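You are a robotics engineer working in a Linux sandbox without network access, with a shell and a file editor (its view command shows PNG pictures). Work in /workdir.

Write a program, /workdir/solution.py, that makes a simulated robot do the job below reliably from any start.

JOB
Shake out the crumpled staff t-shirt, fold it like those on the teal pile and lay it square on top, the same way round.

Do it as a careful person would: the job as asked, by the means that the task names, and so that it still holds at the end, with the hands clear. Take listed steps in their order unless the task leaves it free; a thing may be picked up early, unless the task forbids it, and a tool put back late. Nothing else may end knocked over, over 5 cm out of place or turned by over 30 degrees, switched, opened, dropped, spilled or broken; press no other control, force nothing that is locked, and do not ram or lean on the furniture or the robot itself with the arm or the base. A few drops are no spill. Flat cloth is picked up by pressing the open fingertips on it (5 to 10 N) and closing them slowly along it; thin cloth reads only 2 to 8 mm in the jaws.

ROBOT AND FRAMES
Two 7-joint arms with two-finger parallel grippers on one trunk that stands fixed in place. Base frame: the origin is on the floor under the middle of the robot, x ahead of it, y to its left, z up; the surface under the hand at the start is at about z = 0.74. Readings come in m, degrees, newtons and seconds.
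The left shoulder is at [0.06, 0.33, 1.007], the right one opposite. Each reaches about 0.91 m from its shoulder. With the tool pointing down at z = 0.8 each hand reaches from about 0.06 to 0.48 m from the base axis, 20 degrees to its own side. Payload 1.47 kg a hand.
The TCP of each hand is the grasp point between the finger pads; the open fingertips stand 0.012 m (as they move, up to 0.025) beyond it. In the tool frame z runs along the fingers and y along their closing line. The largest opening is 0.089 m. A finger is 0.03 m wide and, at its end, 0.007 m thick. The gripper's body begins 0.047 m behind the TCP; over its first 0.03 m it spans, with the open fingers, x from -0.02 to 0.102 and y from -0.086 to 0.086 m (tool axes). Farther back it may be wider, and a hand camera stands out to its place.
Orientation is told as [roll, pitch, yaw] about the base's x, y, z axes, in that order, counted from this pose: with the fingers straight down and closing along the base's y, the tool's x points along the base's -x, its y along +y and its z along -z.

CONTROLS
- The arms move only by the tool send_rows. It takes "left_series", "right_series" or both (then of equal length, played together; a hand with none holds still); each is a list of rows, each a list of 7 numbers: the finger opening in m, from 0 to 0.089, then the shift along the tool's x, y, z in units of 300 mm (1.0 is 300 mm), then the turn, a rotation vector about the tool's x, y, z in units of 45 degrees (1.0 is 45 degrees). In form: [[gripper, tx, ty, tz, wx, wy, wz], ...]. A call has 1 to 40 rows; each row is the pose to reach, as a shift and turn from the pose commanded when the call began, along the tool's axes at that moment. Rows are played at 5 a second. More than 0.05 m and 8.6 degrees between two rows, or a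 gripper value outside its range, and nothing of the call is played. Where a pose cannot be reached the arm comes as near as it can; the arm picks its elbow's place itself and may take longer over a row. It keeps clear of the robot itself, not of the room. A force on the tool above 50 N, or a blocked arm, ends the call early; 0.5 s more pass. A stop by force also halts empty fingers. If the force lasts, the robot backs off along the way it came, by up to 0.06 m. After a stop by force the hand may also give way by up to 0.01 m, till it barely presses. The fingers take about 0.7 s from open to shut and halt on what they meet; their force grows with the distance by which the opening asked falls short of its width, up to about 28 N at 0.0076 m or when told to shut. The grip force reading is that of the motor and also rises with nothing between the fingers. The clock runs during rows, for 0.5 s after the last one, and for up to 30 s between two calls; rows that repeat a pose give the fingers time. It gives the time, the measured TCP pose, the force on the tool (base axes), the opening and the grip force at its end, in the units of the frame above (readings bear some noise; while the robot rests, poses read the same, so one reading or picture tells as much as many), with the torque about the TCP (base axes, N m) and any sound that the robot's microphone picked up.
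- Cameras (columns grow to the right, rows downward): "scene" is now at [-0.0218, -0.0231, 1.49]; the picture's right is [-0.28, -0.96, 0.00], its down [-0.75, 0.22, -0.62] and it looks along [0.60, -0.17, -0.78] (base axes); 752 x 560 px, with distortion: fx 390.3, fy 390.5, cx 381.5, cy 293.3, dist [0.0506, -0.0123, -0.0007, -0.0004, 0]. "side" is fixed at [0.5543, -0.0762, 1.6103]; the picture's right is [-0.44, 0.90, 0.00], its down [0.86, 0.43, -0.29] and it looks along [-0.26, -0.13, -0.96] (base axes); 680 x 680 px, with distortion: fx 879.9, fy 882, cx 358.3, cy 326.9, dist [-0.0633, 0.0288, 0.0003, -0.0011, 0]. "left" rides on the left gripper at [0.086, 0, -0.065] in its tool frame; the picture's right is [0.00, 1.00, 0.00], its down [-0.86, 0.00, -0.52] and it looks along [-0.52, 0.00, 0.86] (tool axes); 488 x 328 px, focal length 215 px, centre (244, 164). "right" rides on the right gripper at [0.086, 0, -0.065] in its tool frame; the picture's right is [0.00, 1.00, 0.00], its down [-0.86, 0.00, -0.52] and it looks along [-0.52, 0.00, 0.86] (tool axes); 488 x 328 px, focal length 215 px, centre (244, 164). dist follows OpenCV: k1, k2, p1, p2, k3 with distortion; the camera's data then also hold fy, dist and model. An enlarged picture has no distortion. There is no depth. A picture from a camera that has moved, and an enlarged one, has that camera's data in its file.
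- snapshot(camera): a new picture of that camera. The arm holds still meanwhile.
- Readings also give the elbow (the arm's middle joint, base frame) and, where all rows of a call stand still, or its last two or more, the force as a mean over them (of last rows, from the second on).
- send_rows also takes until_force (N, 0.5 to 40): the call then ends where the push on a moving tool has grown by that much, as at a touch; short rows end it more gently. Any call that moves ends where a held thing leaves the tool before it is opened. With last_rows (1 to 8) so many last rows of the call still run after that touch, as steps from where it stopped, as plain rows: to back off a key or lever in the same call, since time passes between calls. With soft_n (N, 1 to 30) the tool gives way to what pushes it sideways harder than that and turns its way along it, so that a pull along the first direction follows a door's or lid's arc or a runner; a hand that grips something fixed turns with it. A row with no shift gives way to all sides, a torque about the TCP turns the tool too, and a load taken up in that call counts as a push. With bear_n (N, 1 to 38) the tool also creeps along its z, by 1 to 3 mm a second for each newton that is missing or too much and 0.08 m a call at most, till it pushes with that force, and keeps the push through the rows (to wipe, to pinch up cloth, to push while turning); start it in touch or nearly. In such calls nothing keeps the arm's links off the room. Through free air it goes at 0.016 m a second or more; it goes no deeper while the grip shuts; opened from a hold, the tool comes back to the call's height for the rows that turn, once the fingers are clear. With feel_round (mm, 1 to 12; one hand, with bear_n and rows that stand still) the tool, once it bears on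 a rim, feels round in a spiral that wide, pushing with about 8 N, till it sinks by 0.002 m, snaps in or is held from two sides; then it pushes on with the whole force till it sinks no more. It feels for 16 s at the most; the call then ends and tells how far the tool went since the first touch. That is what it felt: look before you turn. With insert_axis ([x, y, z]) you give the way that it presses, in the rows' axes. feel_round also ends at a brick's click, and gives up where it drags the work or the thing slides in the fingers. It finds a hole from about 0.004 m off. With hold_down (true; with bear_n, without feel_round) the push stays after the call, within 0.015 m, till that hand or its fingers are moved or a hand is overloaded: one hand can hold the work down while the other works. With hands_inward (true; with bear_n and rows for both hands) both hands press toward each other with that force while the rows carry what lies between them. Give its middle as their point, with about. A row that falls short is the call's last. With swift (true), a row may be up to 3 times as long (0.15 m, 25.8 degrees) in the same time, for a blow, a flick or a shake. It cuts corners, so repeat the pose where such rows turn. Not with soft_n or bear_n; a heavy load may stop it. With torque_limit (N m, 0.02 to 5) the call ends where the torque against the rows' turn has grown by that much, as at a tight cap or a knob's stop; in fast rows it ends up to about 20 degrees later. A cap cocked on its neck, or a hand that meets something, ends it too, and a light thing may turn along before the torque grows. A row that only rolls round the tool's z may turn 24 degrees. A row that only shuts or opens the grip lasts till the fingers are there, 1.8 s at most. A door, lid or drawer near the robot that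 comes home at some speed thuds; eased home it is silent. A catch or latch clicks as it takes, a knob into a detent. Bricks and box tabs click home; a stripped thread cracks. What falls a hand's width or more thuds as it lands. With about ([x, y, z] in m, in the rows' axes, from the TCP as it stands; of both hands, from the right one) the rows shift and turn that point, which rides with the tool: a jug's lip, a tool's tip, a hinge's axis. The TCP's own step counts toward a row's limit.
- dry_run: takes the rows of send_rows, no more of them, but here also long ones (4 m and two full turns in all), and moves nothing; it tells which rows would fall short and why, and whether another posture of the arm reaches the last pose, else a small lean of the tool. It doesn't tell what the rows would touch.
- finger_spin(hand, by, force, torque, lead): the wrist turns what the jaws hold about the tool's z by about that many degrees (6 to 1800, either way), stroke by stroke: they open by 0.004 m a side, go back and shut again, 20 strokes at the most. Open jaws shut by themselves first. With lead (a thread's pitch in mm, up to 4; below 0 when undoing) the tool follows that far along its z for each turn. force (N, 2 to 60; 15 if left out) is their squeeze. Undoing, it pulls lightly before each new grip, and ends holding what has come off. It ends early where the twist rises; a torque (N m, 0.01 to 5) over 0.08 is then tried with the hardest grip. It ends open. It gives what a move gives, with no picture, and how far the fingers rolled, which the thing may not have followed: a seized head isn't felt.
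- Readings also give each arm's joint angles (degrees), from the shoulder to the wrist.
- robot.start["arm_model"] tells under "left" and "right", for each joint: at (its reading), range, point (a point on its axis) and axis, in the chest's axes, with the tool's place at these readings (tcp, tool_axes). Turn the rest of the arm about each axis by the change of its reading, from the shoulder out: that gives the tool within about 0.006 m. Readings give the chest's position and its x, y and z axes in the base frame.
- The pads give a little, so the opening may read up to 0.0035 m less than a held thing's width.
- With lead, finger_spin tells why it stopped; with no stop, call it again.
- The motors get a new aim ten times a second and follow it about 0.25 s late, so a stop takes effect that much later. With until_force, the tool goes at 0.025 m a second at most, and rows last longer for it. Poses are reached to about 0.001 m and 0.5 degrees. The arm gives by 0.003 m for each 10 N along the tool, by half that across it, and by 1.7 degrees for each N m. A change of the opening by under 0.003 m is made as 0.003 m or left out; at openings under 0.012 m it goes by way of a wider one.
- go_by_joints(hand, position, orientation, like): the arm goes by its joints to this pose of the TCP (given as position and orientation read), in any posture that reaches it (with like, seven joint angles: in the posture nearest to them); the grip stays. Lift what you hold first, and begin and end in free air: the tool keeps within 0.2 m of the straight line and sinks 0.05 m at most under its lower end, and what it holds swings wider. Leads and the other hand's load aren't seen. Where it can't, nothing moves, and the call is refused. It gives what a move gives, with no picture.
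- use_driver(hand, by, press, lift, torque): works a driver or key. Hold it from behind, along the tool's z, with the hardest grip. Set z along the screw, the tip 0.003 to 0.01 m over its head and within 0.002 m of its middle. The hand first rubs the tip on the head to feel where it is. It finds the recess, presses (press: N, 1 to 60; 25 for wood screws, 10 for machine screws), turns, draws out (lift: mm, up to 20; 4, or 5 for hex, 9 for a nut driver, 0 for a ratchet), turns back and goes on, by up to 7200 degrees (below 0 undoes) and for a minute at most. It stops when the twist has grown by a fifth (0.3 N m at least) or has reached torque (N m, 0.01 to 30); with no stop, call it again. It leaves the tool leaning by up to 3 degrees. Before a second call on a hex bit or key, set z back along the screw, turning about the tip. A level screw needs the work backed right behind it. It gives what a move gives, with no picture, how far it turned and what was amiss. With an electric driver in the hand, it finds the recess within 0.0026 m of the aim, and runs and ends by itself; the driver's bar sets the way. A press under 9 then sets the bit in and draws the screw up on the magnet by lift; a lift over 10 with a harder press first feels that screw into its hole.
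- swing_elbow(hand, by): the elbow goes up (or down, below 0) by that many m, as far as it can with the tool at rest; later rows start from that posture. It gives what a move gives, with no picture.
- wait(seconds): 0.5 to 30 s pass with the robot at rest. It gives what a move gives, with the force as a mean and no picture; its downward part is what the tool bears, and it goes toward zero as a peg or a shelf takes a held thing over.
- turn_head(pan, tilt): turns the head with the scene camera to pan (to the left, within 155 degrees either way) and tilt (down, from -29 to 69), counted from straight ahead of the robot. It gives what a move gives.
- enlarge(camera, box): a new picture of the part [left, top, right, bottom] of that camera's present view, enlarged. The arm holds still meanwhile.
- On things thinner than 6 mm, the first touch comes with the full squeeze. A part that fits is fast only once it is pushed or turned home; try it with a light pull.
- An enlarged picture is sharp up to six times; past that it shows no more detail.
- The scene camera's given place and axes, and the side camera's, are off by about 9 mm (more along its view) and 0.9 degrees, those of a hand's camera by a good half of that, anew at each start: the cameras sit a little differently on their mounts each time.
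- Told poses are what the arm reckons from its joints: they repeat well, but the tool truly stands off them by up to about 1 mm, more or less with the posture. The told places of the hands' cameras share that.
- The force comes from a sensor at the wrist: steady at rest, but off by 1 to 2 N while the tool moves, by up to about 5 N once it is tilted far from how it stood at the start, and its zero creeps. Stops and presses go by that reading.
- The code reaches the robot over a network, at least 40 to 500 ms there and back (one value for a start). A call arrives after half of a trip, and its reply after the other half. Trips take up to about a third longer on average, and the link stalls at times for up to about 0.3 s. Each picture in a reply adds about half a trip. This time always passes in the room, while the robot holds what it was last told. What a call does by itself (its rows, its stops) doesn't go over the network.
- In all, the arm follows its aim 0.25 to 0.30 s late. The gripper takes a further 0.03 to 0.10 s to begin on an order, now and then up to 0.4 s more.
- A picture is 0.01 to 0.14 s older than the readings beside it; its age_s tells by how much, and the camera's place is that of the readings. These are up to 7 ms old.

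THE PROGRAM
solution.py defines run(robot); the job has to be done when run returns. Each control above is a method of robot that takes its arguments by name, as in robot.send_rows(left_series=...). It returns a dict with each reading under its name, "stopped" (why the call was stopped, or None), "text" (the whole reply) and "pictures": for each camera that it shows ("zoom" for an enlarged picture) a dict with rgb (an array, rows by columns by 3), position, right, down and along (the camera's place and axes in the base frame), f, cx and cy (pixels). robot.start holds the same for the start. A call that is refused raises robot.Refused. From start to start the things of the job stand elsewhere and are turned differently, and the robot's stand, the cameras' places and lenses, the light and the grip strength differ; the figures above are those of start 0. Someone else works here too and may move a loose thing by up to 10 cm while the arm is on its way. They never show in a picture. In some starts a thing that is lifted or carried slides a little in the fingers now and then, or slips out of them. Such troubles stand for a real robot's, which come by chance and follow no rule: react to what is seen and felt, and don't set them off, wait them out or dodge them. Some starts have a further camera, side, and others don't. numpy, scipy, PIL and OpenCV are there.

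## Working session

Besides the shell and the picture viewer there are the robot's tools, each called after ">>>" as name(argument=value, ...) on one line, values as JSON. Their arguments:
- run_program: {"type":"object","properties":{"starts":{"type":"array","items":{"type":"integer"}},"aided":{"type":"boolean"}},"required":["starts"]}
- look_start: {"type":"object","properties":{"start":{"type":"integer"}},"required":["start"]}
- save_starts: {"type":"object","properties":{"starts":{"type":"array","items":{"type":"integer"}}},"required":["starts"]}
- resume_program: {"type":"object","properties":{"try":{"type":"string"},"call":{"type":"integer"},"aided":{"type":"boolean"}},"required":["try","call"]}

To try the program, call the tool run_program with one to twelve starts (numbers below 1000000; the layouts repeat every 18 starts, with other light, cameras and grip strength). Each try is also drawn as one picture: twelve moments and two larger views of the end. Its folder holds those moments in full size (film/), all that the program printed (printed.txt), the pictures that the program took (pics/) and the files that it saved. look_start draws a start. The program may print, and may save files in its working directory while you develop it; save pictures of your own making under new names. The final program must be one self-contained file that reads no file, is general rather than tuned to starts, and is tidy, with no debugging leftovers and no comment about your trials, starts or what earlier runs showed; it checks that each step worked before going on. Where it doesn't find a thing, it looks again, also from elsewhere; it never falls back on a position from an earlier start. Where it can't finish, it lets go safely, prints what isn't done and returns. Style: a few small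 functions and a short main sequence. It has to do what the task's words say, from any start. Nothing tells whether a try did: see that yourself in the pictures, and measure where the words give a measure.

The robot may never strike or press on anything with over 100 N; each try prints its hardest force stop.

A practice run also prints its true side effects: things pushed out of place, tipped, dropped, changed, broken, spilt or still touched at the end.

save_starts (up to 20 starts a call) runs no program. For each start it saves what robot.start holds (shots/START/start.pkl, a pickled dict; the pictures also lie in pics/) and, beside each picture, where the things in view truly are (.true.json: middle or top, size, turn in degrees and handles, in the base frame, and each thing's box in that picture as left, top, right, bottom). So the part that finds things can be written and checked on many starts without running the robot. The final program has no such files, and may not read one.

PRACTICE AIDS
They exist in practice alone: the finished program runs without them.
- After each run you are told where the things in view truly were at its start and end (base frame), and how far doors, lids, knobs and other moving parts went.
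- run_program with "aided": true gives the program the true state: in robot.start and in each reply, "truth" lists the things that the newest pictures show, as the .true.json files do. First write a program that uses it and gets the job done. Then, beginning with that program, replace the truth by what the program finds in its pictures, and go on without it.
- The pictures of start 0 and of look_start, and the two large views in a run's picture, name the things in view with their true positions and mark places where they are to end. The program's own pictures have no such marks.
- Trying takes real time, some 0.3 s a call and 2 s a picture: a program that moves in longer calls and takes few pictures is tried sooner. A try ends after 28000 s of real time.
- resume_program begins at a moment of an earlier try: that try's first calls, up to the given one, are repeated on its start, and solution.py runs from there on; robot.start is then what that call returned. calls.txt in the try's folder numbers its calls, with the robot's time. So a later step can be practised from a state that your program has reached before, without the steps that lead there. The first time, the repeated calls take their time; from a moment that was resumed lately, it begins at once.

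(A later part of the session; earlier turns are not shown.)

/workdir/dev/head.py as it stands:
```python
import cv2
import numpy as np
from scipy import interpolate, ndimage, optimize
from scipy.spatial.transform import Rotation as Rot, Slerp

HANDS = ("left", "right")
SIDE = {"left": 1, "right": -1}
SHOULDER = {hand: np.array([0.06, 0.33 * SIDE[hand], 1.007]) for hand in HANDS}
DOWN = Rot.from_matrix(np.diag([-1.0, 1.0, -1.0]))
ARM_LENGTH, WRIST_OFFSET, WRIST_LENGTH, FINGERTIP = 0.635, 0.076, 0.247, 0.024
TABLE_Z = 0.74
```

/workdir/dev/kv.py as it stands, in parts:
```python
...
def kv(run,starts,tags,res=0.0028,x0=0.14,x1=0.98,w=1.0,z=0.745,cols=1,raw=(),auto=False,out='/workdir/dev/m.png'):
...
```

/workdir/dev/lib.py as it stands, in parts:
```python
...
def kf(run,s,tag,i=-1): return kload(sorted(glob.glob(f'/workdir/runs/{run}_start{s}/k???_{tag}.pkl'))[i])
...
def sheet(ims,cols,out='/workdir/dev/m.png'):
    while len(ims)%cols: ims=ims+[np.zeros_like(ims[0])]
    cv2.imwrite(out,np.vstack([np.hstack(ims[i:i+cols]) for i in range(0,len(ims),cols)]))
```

View /workdir/dev/m.png

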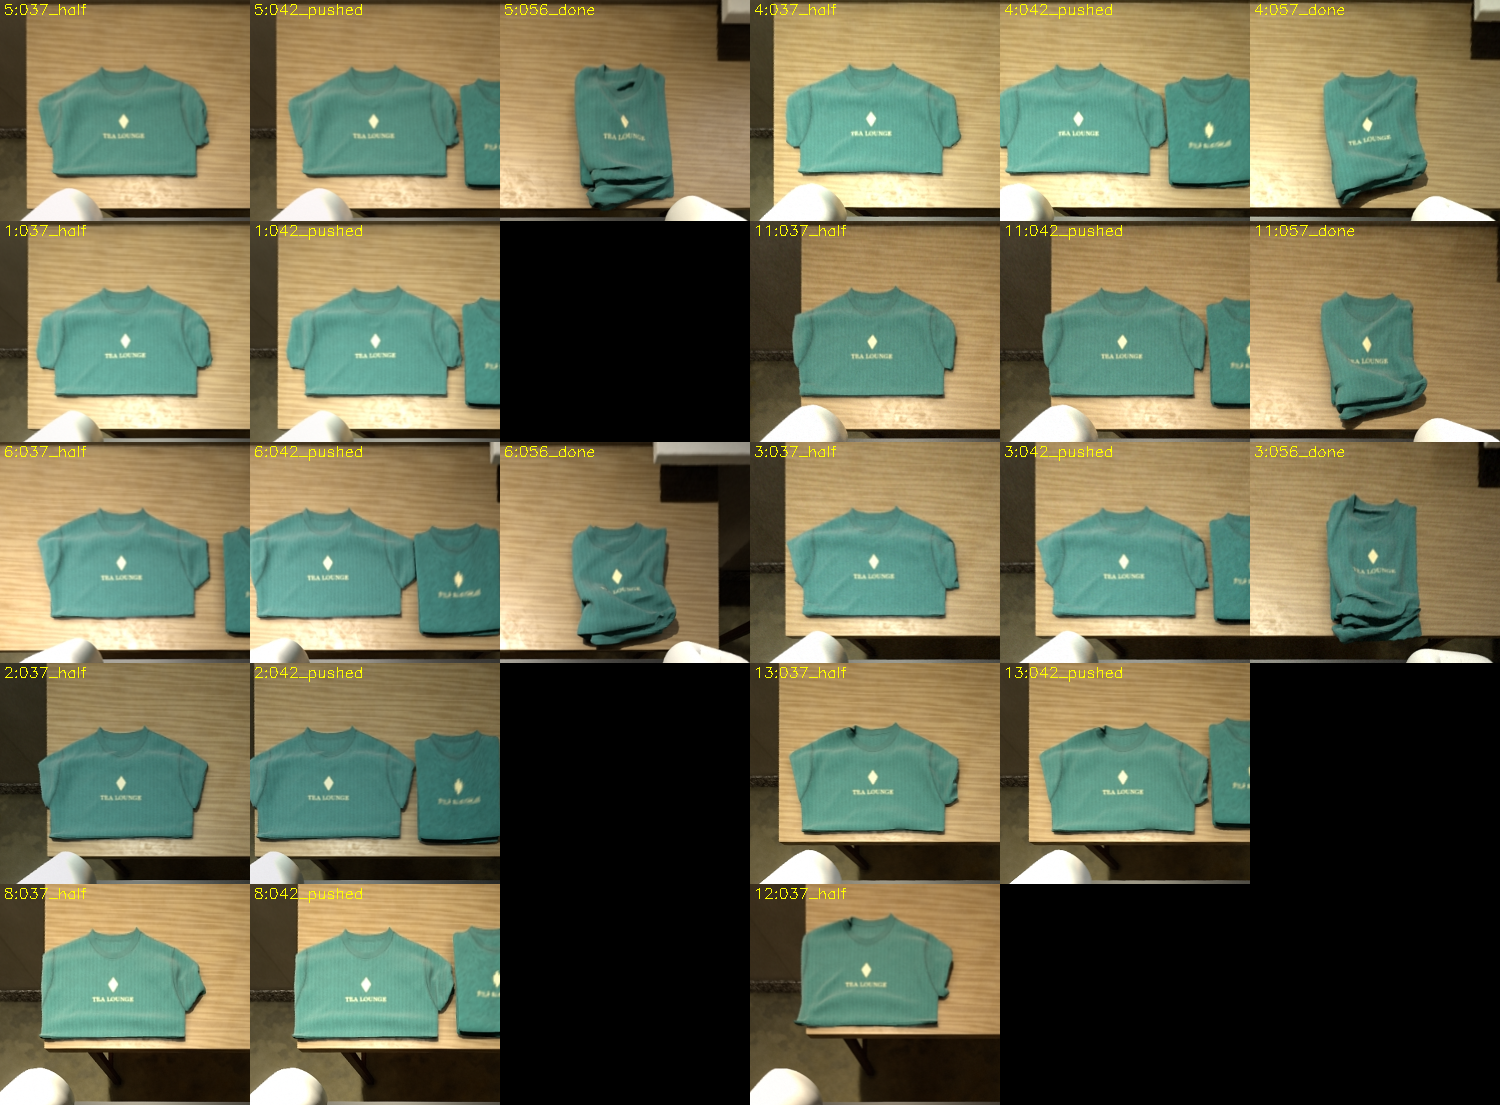

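```bash
cd /workdir && for s in 5 4 1 11 6 3 2 13 8 12; do echo "== $s"; grep -E "^\{|^hem|^half|^line|^pile|aside|^scene|!!|^span" runs/010_start$s/log.txt | cut -c1-230; grep -B1 -E "KEEP half" runs/010_start$s/log.txt | head -1;  grep -A4 aside runs/010_start$s/log.txt | grep send_rows | cut -c1-170; done; echo; sed -n '/KEEP scene/,$p' runs/010_start4/log.txt | cut -c1-175 | tail -42
```

```text
== 5
{'tilt': 0, 'shift': 0, 'bite': 0.03, 'w': 0.05, 'f': 7, 'mid': 0.36, 'shakes': 1, 'shakes2': 0, 'lead': 0.05}
scene [0.409, -0.426, 179.58] [0.261, 0.332] 0.195 0.893 0.601
span 0.665
hem [1.034, 0.149, 176.818] 0.0030715864 0.417
half target 0.3 0.26
pile [0.429, -0.175, 182.932] [0.267, 0.333]
line [0.482, 0.264, 180.0] [0.305, 0.129] [0.645, 0.129]
aside 9
   TRUE [[0.527, 0.48, 0.742], [0.577, 0.021, 0.741], [0.479, 0.002, 0.741], [0.535, 0.488, 0.745]] [0.661, 0.264, 0.742] 0.5 0.775
43 send_rows 133.4 r14 | l [0.308, 0.129, 0.756] F[0.2, 0.5, 0.0] o0.0484 | r [0.636, 0.127, 0.746] F[-0.1, 0.0, -0.2] o0.0496 
44 send_rows 142.2 r57 | l [0.311, 0.127, 0.745] F[2.8, 1.3, 7.1] o0.0088 | r [0.634, 0.131, 0.745] F[-4.8, 0.3, 7.1] o0.0084 
45 send_rows 143.5 r10 | l [0.309, 0.129, 0.798] F[4.2, 0.5, -0.3] o0.0076 | r [0.632, 0.13, 0.792] F[-4.1, -0.2, -1.1] o0.0028 
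== 4
{'tilt': 0, 'shift': 1, 'bite': 0.03, 'w': 0.05, 'f': 7, 'mid': 0.36, 'shakes': 2, 'shakes2': 1, 'lead': 0.05}
scene [0.41, -0.427, 179.037] [0.265, 0.337] 0.199 0.899 0.595
span 0.678
hem [1.041, 0.148, 180.322] 0.003952997 0.415
half target 0.3 0.26
pile [0.434, -0.175, 185.192] [0.276, 0.337]
line [0.496, 0.26, 180.716] [0.312, 0.121] [0.647, 0.126]
aside 9
   TRUE [[0.577, 0.502, 0.742], [0.542, 0.062, 0.747], [0.518, 0.023, 0.741], [0.527, 0.485, 0.741]] [0.663, 0.26, 0.742] 0.52 0.768
43 send_rows 133.8 r15 | l [0.315, 0.122, 0.755] F[0.5, -0.4, -0.3] o0.0493 | r [0.641, 0.123, 0.749] F[0.0, 0.1, 0.0] o0.0495 
44 send_rows 137.3 r30 | l [0.341, 0.121, 0.745] F[-1.7, -0.3, 5.6] o0.0035 | r [0.618, 0.126, 0.745] F[1.2, 0.3, 6.7] o0.0032 
45 send_rows 138.7 r23 | l [0.34, 0.122, 0.797] F[0.2, -0.1, -1.0] o0.0035 | r [0.616, 0.124, 0.792] F[0.2, 0.1, -0.3] o0.0032 
== 1
{'tilt': 6, 'shift': 0, 'bite': 0.03, 'w': 0.05, 'f': 7, 'mid': 0.36, 'shakes': 0, 'shakes2': 0, 'lead': 0.05}
scene [0.41, -0.428, 179.758] [0.265, 0.335] 0.198 0.894 0.597
span 0.656
hem [1.061, 0.152, 178.409] 0.002281468 0.396
half target 0.3 0.26
pile [0.435, -0.18, 181.457] [0.27, 0.335]
line [0.492, 0.258, 180.716] [0.309, 0.119] [0.645, 0.124]
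aside 18
    pinch(rig, {"left": (near, 90 + spin + along, tilt, 0), "right": (far, 270 - spin + along, -tilt, aside)}, width, TABLE_Z + 0.016, P["f"],
   TRUE [[0.555, 0.498, 0.754], [0.523, 0.047, 0.751], [0.484, 0.007, 0.746], [0.505, 0.493, 0.741]] [0.662, 0.258, 0.742] 0.52 0.772
43 send_rows 138.0 r7 | l [0.314, 0.119, 0.755] F[0.1, 0.0, 0.0] o0.0488 | r [0.639, 0.123, 0.754] F[-0.4, -0.5, 0.1] o0.0496 
44 send_rows 147.1 r74 | l [0.319, 0.118, 0.744] F[0.9, -0.3, 7.9] o0.0077 | r [0.64, 0.128, 0.747] F[-1.1, -0.7, 7.4] o0.0 
== 11
{'tilt': 6, 'shift': 1, 'bite': 0.03, 'w': 0.05, 'f': 7, 'mid': 0.36, 'shakes': 1, 'shakes2': 1, 'lead': 0.05}
scene [0.407, -0.524, 179.509] [0.26, 0.332] 0.196 0.89 0.5
span 0.622
hem [1.027, 0.041, 178.063] 0.002639425 0.416
half target 0.3 0.26
pile [0.435, -0.174, 182.883] [0.268, 0.334]
line [0.482, 0.254, 180.716] [0.307, 0.118] [0.644, 0.122]
aside 18
   TRUE [[0.524, 0.486, 0.742], [0.556, 0.043, 0.742], [0.478, 0.0, 0.741], [0.552, 0.49, 0.751]] [0.66, 0.25, 0.742] 0.5 0.769
43 send_rows 124.7 r12 | l [0.31, 0.118, 0.755] F[-0.2, 0.3, -0.1] o0.0493 | r [0.637, 0.12, 0.751] F[0.1, -0.4, -0.1] o0.0499 
44 send_rows 127.9 r26 | l [0.337, 0.118, 0.745] F[-1.7, 0.2, 6.9] o0.0041 | r [0.614, 0.124, 0.746] F[1.5, -1.0, 6.3] o0.0032 
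45 send_rows 129.1 r14 | l [0.336, 0.119, 0.799] F[0.5, 0.5, -1.0] o0.0041 | r [0.612, 0.123, 0.792] F[-0.5, 0.0, -0.1] o0.0032 
== 6
{'tilt': 12, 'shift': 1, 'bite': 0.03, 'w': 0.05, 'f': 7, 'mid': 0.36, 'shakes': 2, 'shakes2': 0, 'lead': 0.05}
scene [0.409, -0.224, 180.977] [0.266, 0.333] 0.198 0.896 0.802
span 0.68
hem [1.033, 0.349, 179.358] 0.003238213 0.42
half target 0.3 0.26
pile [0.411, -0.174, 186.172] [0.273, 0.334]
line [0.486, 0.262, 181.432] [0.308, 0.12] [0.631, 0.128]
aside 24
   TRUE [[0.535, 0.503, 0.741], [0.565, 0.028, 0.742], [0.531, 0.011, 0.741], [0.558, 0.476, 0.753]] [0.659, 0.257, 0.742] 0.5 0.771
43 send_rows 135.7 r7 | l [0.313, 0.122, 0.753] F[0.2, 0.4, 0.4] o0.0489 | r [0.623, 0.128, 0.752] F[-0.3, -0.5, 0.1] o0.0496 
44 send_rows 139.0 r22 | l [0.341, 0.123, 0.745] F[-1.4, 0.7, 5.4] o0.0036 | r [0.597, 0.132, 0.748] F[0.3, -1.7, 5.8] o0.0036 
45 send_rows 140.2 r12 | l [0.34, 0.124, 0.798] F[0.4, 0.5, 0.1] o0.0036 | r [0.596, 0.132, 0.795] F[-0.4, -0.3, -0.5] o0.0036 
== 3
{'tilt': 20, 'shift': 0, 'bite': 0.03, 'w': 0.05, 'f': 7, 'mid': 0.36, 'shakes': 1, 'shakes2': 0, 'lead': 0.05}
scene [0.459, -0.477, 179.459] [0.263, 0.334] 0.245 0.943 0.552
span 0.651
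hem [1.087, 0.092, 178.435] 0.0033630014 0.417
half target 0.3 0.243
pile [0.455, -0.193, 182.173] [0.269, 0.336]
line [0.492, 0.244, 180.716] [0.307, 0.106] [0.648, 0.11]
aside 45
   TRUE [[0.564, 0.484, 0.742], [0.562, 0.022, 0.742], [0.478, -0.01, 0.741], [0.562, 0.479, 0.75]] [0.663, 0.241, 0.742] 0.51 0.772
43 send_rows 134.2 r6 | l [0.309, 0.107, 0.755] F[0.6, 0.0, 0.2] o0.0488 | r [0.64, 0.112, 0.757] F[1.1, 0.7, 5.3] o0.05 
44 send_rows 146.7 r87 | l [0.315, 0.106, 0.742] F[-4.6, 3.6, 15.0] o0.0025 | r [0.638, 0.118, 0.753] F[1.0, -2.5, 9.5] o0.0025 
45 send_rows 147.9 r11 | l [0.315, 0.107, 0.798] F[0.8, 0.0, 0.1] o0.0025 | r [0.635, 0.119, 0.793] F[1.3, 1.1, -0.1] o0.0025 
== 2
{'tilt': 6, 'shift': 0, 'bite': 0.045, 'w': 0.06, 'f': 10, 'mid': 0.36, 'shakes': 2, 'shakes2': 1, 'lead': 0.05}
scene [0.46, -0.525, 179.517] [0.263, 0.334] 0.246 0.944 0.501
span 0.669
hem [1.056, 0.038, 175.434] 0.0030049814 0.417
half target 0.3 0.243
pile [0.457, -0.193, 181.887] [0.27, 0.335]
line [0.492, 0.242, 181.432] [0.306, 0.102] [0.657, 0.111]
aside 15
   !! right hand out of reach, approached as far as the arm can: row 18 (row 18: joint 1 at its end (1 is at the shoulder); short by 0.015 m and 2.0 degrees) [13.5, -20.7, 23.8, 151.0, 7.2, 43.5, -52.4] [174.7, -76.8, -91.7, 61.8,
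    pinch(rig, {"left": (near, 90 + spin + along, tilt, 0), "right": (far, 270 - spin + along, -tilt, aside)}, width, TABLE_Z + 0.016, P["f"],
   TRUE [[0.522, 0.48, 0.742], [0.558, 0.027, 0.742], [0.552, 0.007, 0.741], [0.552, 0.472, 0.741]] [0.665, 0.235, 0.742] 0.51 0.773
43 send_rows 134.3 r5 | l [0.352, 0.122, 0.866] F[0.0, -0.2, 0.2] o0.0576 | r [0.616, 0.069, 0.868] F[0.2, 0.3, 0.2] o0.0596 
== 13
{'tilt': 0, 'shift': 0, 'bite': 0.047, 'w': 0.06, 'f': 11, 'mid': 0.36, 'shakes': 0, 'shakes2': 0, 'lead': 0.05, 'spin': 90}
scene [0.507, -0.474, 179.514] [0.261, 0.329] 0.297 0.991 0.553
span 0.667
hem [1.085, 0.103, 179.741] 0.0034087393 0.418
half target 0.317 0.226
pile [0.508, -0.209, 181.875] [0.268, 0.329]
line [0.506, 0.226, 181.432] [0.33, 0.087] [0.665, 0.095]
aside 6
   !! right hand out of reach, approached as far as the arm can: row 18 (row 18: joint 1 at its end (1 is at the shoulder); short by 0.012 m and 0.0 degrees) [-17.8, -24.4, 52.7, 144.8, 24.5, 53.3, 19.5] [175.6, -74.6, -92.6, 64.1
    pinch(rig, {"left": (near, 90 + spin + along, tilt, 0), "right": (far, 270 - spin + along, -tilt, aside)}, width, TABLE_Z + 0.016, P["f"],
   TRUE [[0.542, 0.461, 0.742], [0.547, 0.018, 0.754], [0.532, -0.024, 0.741], [0.581, 0.436, 0.756]] [0.68, 0.222, 0.742] 0.5 0.773
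43 send_rows 133.1 r4 | l [0.349, 0.116, 0.867] F[0.0, 0.2, -0.4] o0.0577 | r [0.618, 0.047, 0.866] F[0.3, -0.7, -0.4] o0.0585 
== 8
{'tilt': 0, 'shift': 1, 'bite': 0.04, 'w': 0.055, 'f': 12, 'mid': 0.36, 'shakes': 2, 'shakes2': 0, 'lead': 0.05}
scene [0.555, -0.577, 178.773] [0.261, 0.328] 0.345 1.041 0.448
span 0.659
hem [1.058, -0.018, 176.057] 0.002441368 0.417
half target 0.365 0.209
pile [0.549, -0.227, 181.937] [0.267, 0.331]
line [0.55, 0.21, 180.716] [0.379, 0.074] [0.714, 0.078]
aside 21
   !! right hand out of reach, approached as far as the arm can: row 19 (row 19: joint 1 at its end (1 is at the shoulder); short by 0.019 m and 4.0 degrees) [4.2, -3.1, 33.7, 135.6, 2.1, 47.2, -53.1] [175.3, -81.2, -90.9, 54.0, -
    pinch(rig, {"left": (near, 90 + spin + along, tilt, 0), "right": (far, 270 - spin + along, -tilt, aside)}, width, TABLE_Z + 0.016, P["f"],
   TRUE [[0.633, 0.434, 0.742], [0.602, -0.006, 0.742], [0.571, -0.047, 0.741], [0.595, 0.455, 0.634]] [0.733, 0.208, 0.742] 0.51 0.769
43 send_rows 131.7 r4 | l [0.389, 0.074, 0.854] F[-0.8, -0.1, 0.1] o0.0549 | r [0.688, 0.061, 0.859] F[0.0, 0.4, -0.2] o0.0533 
== 12
{'tilt': 0, 'shift': 0, 'bite': 0.035, 'w': 0.05, 'f': 10, 'mid': 0.36, 'shakes': 0, 'shakes2': 1, 'lead': 0.05}
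scene [0.604, -0.623, 179.516] [0.256, 0.324] 0.395 1.093 0.405
span 0.599
hem [1.068, -0.076, 176.104] 0.003180864 0.424
half target 0.415 0.192
   TRUE [[0.699, 0.4, 0.703], [0.681, -0.006, 0.741], [0.619, -0.062, 0.75], [0.645, 0.412, 0.612]] [0.781, 0.182, 0.742] 0.5 0.772

39 send_rows 121.7 r8 | l [0.22, 0.6, 1.081] F[0.2, -0.4, -0.2] o0.0493 | r [0.435, -0.337, 0.734] F[-0.9, -2.1, 1.7] o0.0887 
40 send_rows 123.5 r3 | l [0.22, 0.6, 1.081] F[0.3, -0.2, -0.1] o0.0493 | r [0.433, -0.358, 0.899] F[-0.2, 0.1, -0.1] o0.0887 
41 send_rows 126.2 r2 | l [0.22, 0.6, 1.08] F[0.4, 0.0, -0.5] o0.0493 | r [0.219, -0.599, 1.082] F[0.1, 0.0, 0.4] o0.0495 
42 snapshot 126.2 r1 | l [0.22, 0.6, 1.08] F[0.4, 0.0, -0.5] o0.0493 | r [0.219, -0.599, 1.082] F[0.1, 0.0, 0.4] o0.0495 
   TRUE [[0.577, 0.502, 0.742], [0.542, 0.062, 0.747], [0.518, 0.023, 0.741], [0.527, 0.485, 0.741]] [0.663, 0.26, 0.742] 0.52 0.768
KEEP pushed
pile [0.434, -0.175, 185.192] [0.276, 0.337]
print 223
line [0.496, 0.26, 180.716] [0.312, 0.121] [0.647, 0.126]
aside 9
43 send_rows 133.8 r15 | l [0.315, 0.122, 0.755] F[0.5, -0.4, -0.3] o0.0493 | r [0.641, 0.123, 0.749] F[0.0, 0.1, 0.0] o0.0495 
44 send_rows 137.3 r30 | l [0.341, 0.121, 0.745] F[-1.7, -0.3, 5.6] o0.0035 | r [0.618, 0.126, 0.745] F[1.2, 0.3, 6.7] o0.0032 
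45 send_rows 138.7 r23 | l [0.34, 0.122, 0.797] F[0.2, -0.1, -1.0] o0.0035 | r [0.616, 0.124, 0.792] F[0.2, 0.1, -0.3] o0.0032 
46 snapshot 138.7 r4 | l [0.34, 0.122, 0.797] F[0.2, -0.1, -1.0] o0.0035 | r [0.616, 0.124, 0.792] F[0.2, 0.1, -0.3] o0.0032 
   TRUE [[0.576, 0.499, 0.742], [0.543, 0.061, 0.747], [0.518, 0.023, 0.741], [0.526, 0.484, 0.741]] [0.652, 0.248, 0.744] 0.49 0.813
KEEP camleft
47 snapshot 138.7 r6 | l [0.34, 0.122, 0.797] F[0.2, -0.1, -1.0] o0.0035 | r [0.616, 0.124, 0.792] F[0.2, 0.1, -0.3] o0.0032 
   TRUE [[0.576, 0.499, 0.742], [0.543, 0.061, 0.747], [0.518, 0.023, 0.741], [0.526, 0.484, 0.741]] [0.652, 0.248, 0.744] 0.49 0.813
KEEP camright
48 send_rows 143.5 r53 | l [0.268, 0.116, 1.309] F[0.4, 0.1, -0.6] o0.0035 | r [0.543, 0.141, 1.308] F[0.0, 0.2, -0.4] o0.0027 
49 send_rows 146.7 r45 | l [0.267, 0.117, 1.309] F[0.6, -0.3, -0.2] o0.0035 | r [0.544, 0.143, 1.309] F[0.0, 0.0, -0.2] o0.0027 
50 snapshot 146.7 r5 | l [0.267, 0.117, 1.309] F[0.6, -0.3, -0.2] o0.0035 | r [0.544, 0.143, 1.309] F[0.0, 0.0, -0.2] o0.0027 
   TRUE [[0.33, 0.135, 0.828], [0.254, 0.072, 1.009], [0.447, 0.094, 1.11], [0.426, 0.161, 0.812]] [0.571, 0.143, 1.168] 0.12 1.334
KEEP hang2
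51 send_rows 150.8 r49 | l [0.303, -0.267, 1.29] F[0.8, 0.1, 0.2] o0.0035 | r [0.578, -0.243, 1.291] F[0.1, 0.0, -0.5] o0.0027 
52 send_rows 158.2 r101 | l [0.306, -0.309, 0.805] F[0.4, 0.5, 0.9] o0.0035 | r [0.582, -0.284, 0.804] F[-0.1, 0.2, 0.0] o0.0027 
53 send_rows 159.6 r12 | l [0.306, -0.309, 0.805] F[0.4, -0.1, 0.8] o0.0445 | r [0.582, -0.284, 0.804] F[0.1, 0.0, 0.1] o0.0447 
54 send_rows 162.5 r10 | l [0.305, 0.024, 0.999] F[0.2, -0.2, 0.4] o0.0445 | r [0.582, -0.174, 0.999] F[0.0, -0.3, 0.1] o0.0447 
55 send_rows 166.8 r2 | l [0.22, 0.6, 1.083] F[0.0, -0.2, -0.2] o0.0505 | r [0.582, -0.175, 0.999] F[0.0, -0.3, 0.0] o0.0447 
56 send_rows 171.4 r3 | l [0.22, 0.6, 1.082] F[-0.1, -0.4, 0.0] o0.0505 | r [0.221, -0.601, 1.079] F[-0.1, 0.1, -0.3] o0.048 
57 snapshot 171.4 r1 | l [0.22, 0.6, 1.082] F[-0.1, -0.4, 0.0] o0.0505 | r [0.221, -0.601, 1.079] F[-0.1, 0.1, -0.3] o0.048 
   TRUE [[0.384, -0.25, 0.781], [0.219, -0.087, 0.752], [0.474, -0.141, 0.793], [0.475, -0.222, 0.78]] [0.604, -0.154, 0.781] 0.31 0.839
KEEP done
58 enlarge 171.4 r1 | l [0.22, 0.6, 1.082] F[-0.1, -0.4, 0.0] o0.0505 | r [0.221, -0.601, 1.079] F[-0.1, 0.1, -0.3] o0.048 
KEEP dz
59 send_rows 176.8 r3 | l [0.22, 0.6, 1.083] F[-0.1, 0.0, -0.2] o0.0505 | r [0.461, 0.012, 0.733] F[-0.2, 0.0, 0.2] o0.0867 
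60 send_rows 180.0 r30 | l [0.22, 0.6, 1.082] F[0.0, -0.2, -0.3] o0.0505 | r [0.436, -0.27, 0.737] F[-0.1, 3.2, 3.1] o0.0872 
61 send_rows 181.7 r7 | l [0.221, 0.6, 1.083] F[0.2, -0.2, -0.1] o0.0505 | r [0.438, -0.25, 0.899] F[0.1, 0.1, -0.2] o0.0867 
62 send_rows 186.7 r3 | l [0.22, 0.6, 1.083] F[-0.2, -0.4, -0.1] o0.0505 | r [0.221, -0.6, 1.082] F[0.0, 0.0, -0.1] o0.0488 
63 snapshot 186.7 r1 | l [0.22, 0.6, 1.083] F[-0.2, -0.4, -0.1] o0.0505 | r [0.221, -0.6, 1.082] F[0.0, 0.0, -0.1] o0.0488 
   TRUE [[0.352, -0.499, 0.781], [0.195, -0.33, 0.75], [0.446, -0.393, 0.792], [0.443, -0.475, 0.78]] [0.579, -0.407, 0.781] 0.31 0.839
KEEP end
```

```bash
cd /workdir && sed -n '/KEEP half/,$p' runs/010_start12/log.txt | cut -c1-220 | head -12; sed -n '/KEEP scene/,$p' runs/010_start12/log.txt | cut -c1-200 | sed -n 18,32p; sed -n '/KEEP scene/,$p' runs/010_start9/log.txt | cut -c1-200 | head -16; grep -E "^hem|^collar|^span" runs/010_start16/log.txt;  python3 dev/kv.py 010 "[16]" lay:0,rope:0,lay:1,rope:1,lay:2,rope:2,lay:3,exc "res=0.0028,w=1.0" && python3 -c "
import cv2,numpy as np,sys
sys.path.insert(0,'dev'); from kv import kv
m=cv2.imread('dev/m.png'); w=m.shape[1]//2
kv('010',[9,12],['lay:0','rope:0','lay:1','exc'],res=0.0028,w=1.0,out='dev/m2.png'); n=cv2.imread('dev/m2.png')
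cv2.imwrite('dev/m.png',np.vstack([m[:,:w],m[:,w:],n]))"
```

```text
KEEP half
38 send_rows 119.5 r3 | l [0.221, 0.601, 1.081] F[0.2, -0.4, 0.5] o0.0488 | r [0.637, -0.806, 0.74] F[0.1, -0.1, -0.4] o0.0888 
39 send_rows 123.6 r6 | l [0.221, 0.601, 1.081] F[0.1, -0.3, 0.3] o0.0488 | r [0.59, -0.404, 0.744] F[0.3, -5.2, 7.1] o0.0912 
40 send_rows 125.1 r5 | l [0.221, 0.601, 1.081] F[0.1, -0.1, 0.3] o0.0488 | r [0.592, -0.419, 0.818] F[0.1, -0.1, 0.0] o0.0888 stopped in row 4 (right hand): the held thing left the tool; the commanded pose is now the
Traceback (most recent call last):
  File "solution.py", line 607, in run
    slide_pile(g,sc,sc.work); pic=find_pile(g,sc,'pushed')
    ~~~~~~~~~~^^^^^^^^^^^^^^
  File "solution.py", line 513, in slide_pile
    rig.move({"right": [touch + way - 0.02 * step, (None, None, 0.9)]})
    ~~~~~~~~^^^^^^^^^^^^^^^^^^^^^^^^^^^^^^^^^^^^^^^^^^^^^^^^^^^^^^^^^^^
  File "solution.py", line 298, in move
span 0.599
24 send_rows 71.2 r30 | l [0.576, 0.236, 1.29] F[0.7, -1.7, -0.2] o0.0044 | r [0.576, -0.346, 1.29] F[0.3, 1.0, -0.7] o0.0048 
25 send_rows 77.2 r62 | l [0.85, 0.243, 0.761] F[-0.2, -1.5, 1.2] o0.0044 | r [0.852, -0.353, 0.761] F[-0.2, 1.6, 0.5] o0.0048 
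26 send_rows 79.3 r19 | l [0.85, 0.243, 0.758] F[-0.5, 0.1, 0.6] o0.06 | r [0.851, -0.354, 0.76] F[0.0, 0.2, 0.3] o0.0604 
27 send_rows 84.8 r16 | l [0.221, 0.602, 1.078] F[0.2, 0.1, 0.3] o0.0508 | r [0.221, -0.599, 1.081] F[-0.2, 0.3, 0.0] o0.0512 
28 snapshot 84.8 r2 | l [0.221, 0.602, 1.078] F[0.2, 0.1, 0.3] o0.0508 | r [0.221, -0.599, 1.081] F[-0.2, 0.3, 0.0] o0.0512 
   TRUE [[0.411, 0.207, 0.742], [0.383, -0.271, 0.75], [0.84, -0.349, 0.755], [0.848, 0.259, 0.754]] [0.805, -0.094, 0.746] 0.76 0.786
KEEP lay
hem [1.068, -0.076, 176.104] 0.003180864 0.424
29 send_rows 92.1 r13 | l [0.724, 0.167, 0.755] F[0.0, -0.2, 0.3] o0.0388 | r [0.693, -0.269, 0.754] F[0.0, 0.3, -0.1] o0.0392 
30 send_rows 95.8 r33 | l [0.726, 0.166, 0.743] F[0.5, -0.3, 7.6] o0.0044 | r [0.696, -0.269, 0.743] F[1.3, 0.1, 6.7] o0.004 
31 send_rows 99.3 r80 | l [0.6, 0.413, 1.185] F[-0.3, -0.4, -0.3] o0.0044 | r [0.601, -0.03, 1.186] F[-0.2, 0.1, -0.2] o0.004 
32 send_rows 101.6 r48 | l [0.599, 0.407, 1.188] F[0.0, -0.4, -0.4] o0.0044 | r [0.6, -0.022, 1.189] F[0.8, 0.6, -0.5] o0.0036 
33 snapshot 101.6 r4 | l [0.599, 0.407, 1.188] F[0.0, -0.4, -0.4] o0.0044 | r [0.6, -0.022, 1.189] F[0.8, 0.6, -0.5] o0.0036 
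   TRUE [[0.582, 0.429, 0.883], [0.561, -0.009, 0.886], [0.58, -0.059, 0.96], [0.574, 0.443, 0.938]] [0.601, 0.178, 0.834] 0.11 1.202
KEEP scene
scene [0.506, -0.523, 179.512] [0.259, 0.331] 0.297 0.993 0.502
13 snapshot 18.5 r2 | l [0.219, 0.599, 1.079] F[-0.1, -0.3, 0.3] o0.0495 | r [0.22, -0.599, 1.08] F[-0.2, 0.1, 0.2] o0.0495 
   TRUE [[0.505, -0.101, 0.742], [0.445, -0.158, 0.741], [0.577, -0.215, 0.741], [0.429, -0.046, 0.741]] [0.563, -0.15, 0.748] 0.13 0.869
KEEP lay
14 send_rows 23.8 r6 | l [0.442, -0.055, 0.75] F[0.0, 0.2, 0.5] o0.0495 | r [0.22, -0.599, 1.081] F[0.0, 0.0, 0.3] o0.0495 
15 send_rows 31.4 r88 | l [0.444, -0.055, 0.744] F[0.2, 0.9, 7.4] o0.0073 | r [0.22, -0.599, 1.081] F[-0.2, 0.2, 0.1] o0.0495 
16 send_rows 36.5 r80 | l [0.452, -0.213, 1.527] F[0.8, -0.2, -0.7] o0.005 | r [0.22, -0.599, 1.081] F[-0.1, 0.1, 0.2] o0.0495 
17 send_rows 38.6 r26 | l [0.446, -0.214, 1.53] F[0.5, -0.6, -0.7] o0.005 | r [0.22, -0.6, 1.081] F[-0.5, 0.1, 0.2] o0.0495 
18 send_rows 43.9 r69 | l [0.447, 0.466, 0.899] F[0.1, -0.5, 0.1] o0.0043 | r [0.22, -0.6, 1.08] F[-0.1, -0.3, 0.0] o0.0495 
19 snapshot 43.9 r6 | l [0.447, 0.466, 0.899] F[0.1, -0.5, 0.1] o0.0043 | r [0.22, -0.6, 1.08] F[-0.1, -0.3, 0.0] o0.0495 
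   TRUE [[0.433, 0.052, 0.769], [0.475, -0.079, 0.742], [0.505, -0.029, 0.76], [0.432, 0.468, 0.894]] [0.415, 0.17, 0.772] 0.23 0.922
KEEP rope
20 send_rows 49.0 r55 | l [0.447, 0.466, 0.899] F[0.2, -0.4, -0.2] o0.0043 | r [0.468, -0.06, 0.753] F[-0.3, -0.1, 0.4] o0.0495 
21 send_rows 52.2 r49 | l [0.447, 0.466, 0.899] F[-0.1, -0.5, 0.0] o0.0043 | r [0.47, -0.058, 0.747] F[1.2, 0.2, 5.9] o0.0 
Traceback (most recent call last):
span 0.768
hem [1.177, 0.233, 170.731] 0.015756328 0.245
collar [0.489, 0.333, 345.322] 0.007192693
span 0.594
hem [1.232, 0.386, 205.283] 0.015412327 0.11
collar [0.592, 0.114, 32.377] 0.005856733
span 0.684
hem [1.148, 0.081, 143.442] 0.016780265 0.232
collar [0.655, 0.548, 307.16] 0.0049025407
span 0.46
```

View /workdir/dev/m.png

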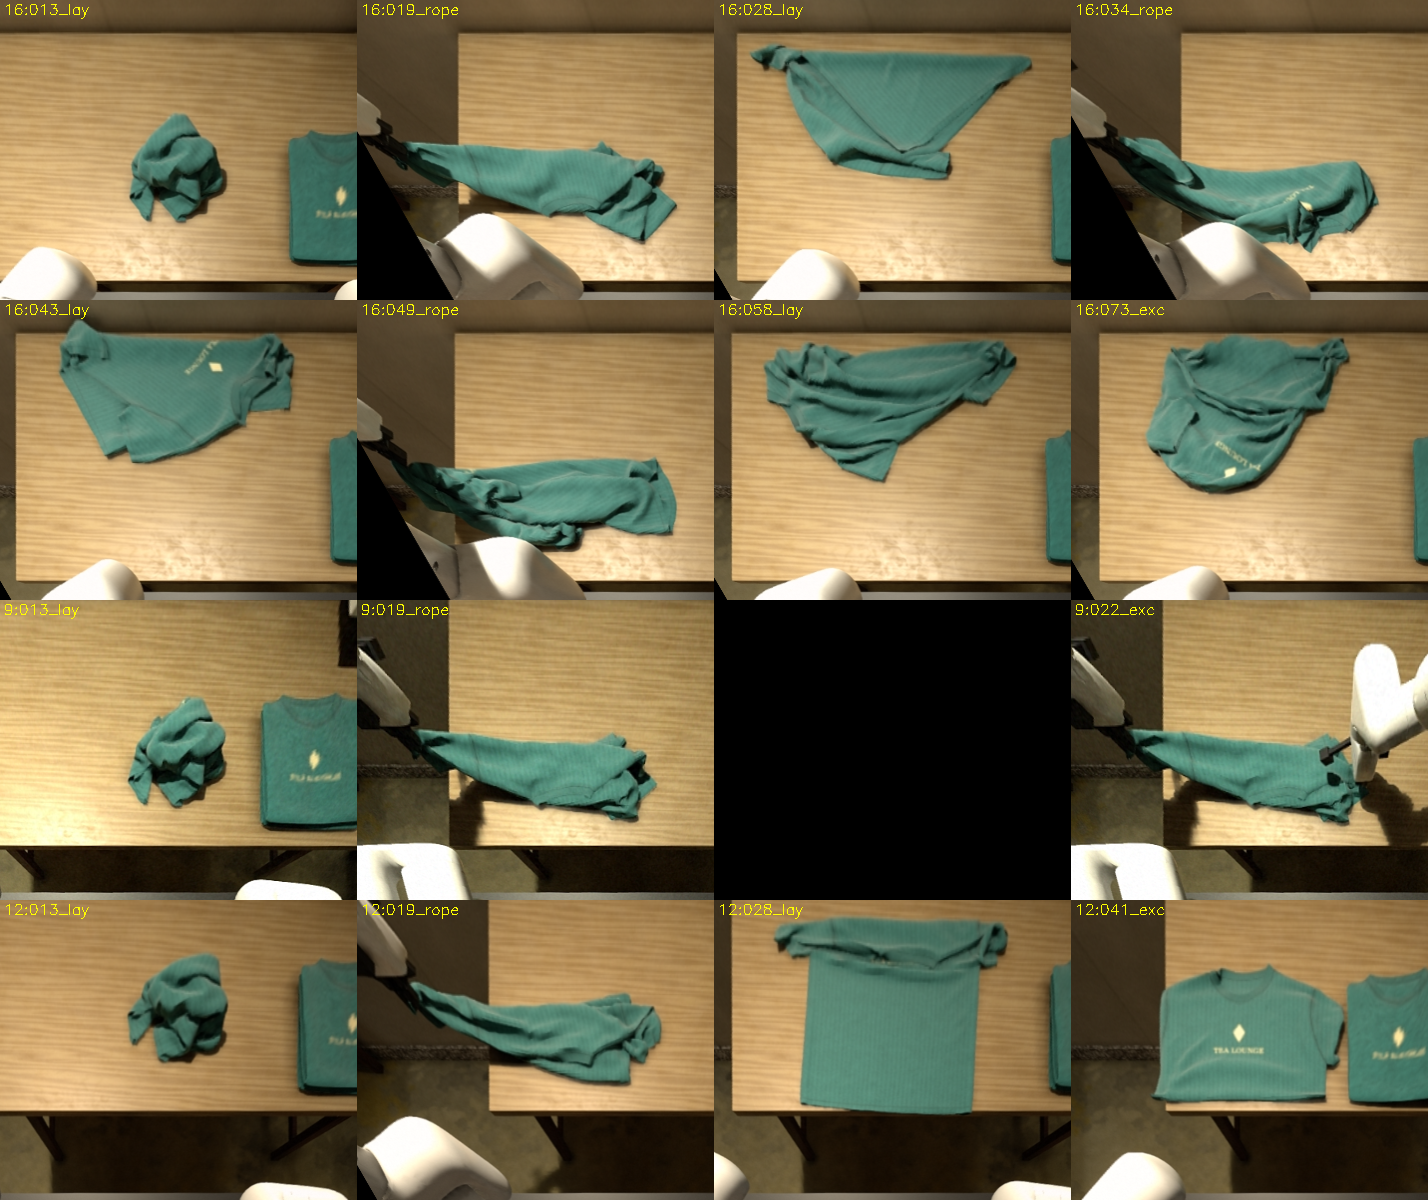

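```bash
cd /workdir && python3 - <<'E'
exec(open('dev/lib.py').read())
ims=[]
for s in (5,4,11,6):
    for t in ('camleft','camright','hang2'):
        im=kf('010',s,t)['rgb'][:,:,::-1]
        if t=='hang2': im=im[60:480,60:685]
        im=cv2.resize(im,(488,328)).copy(); cv2.putText(im,f'{s} {t}',(3,14),0,0.5,(0,255,255),1); ims.append(im)
sheet(ims,3)
E
```

```text
(no output)
```

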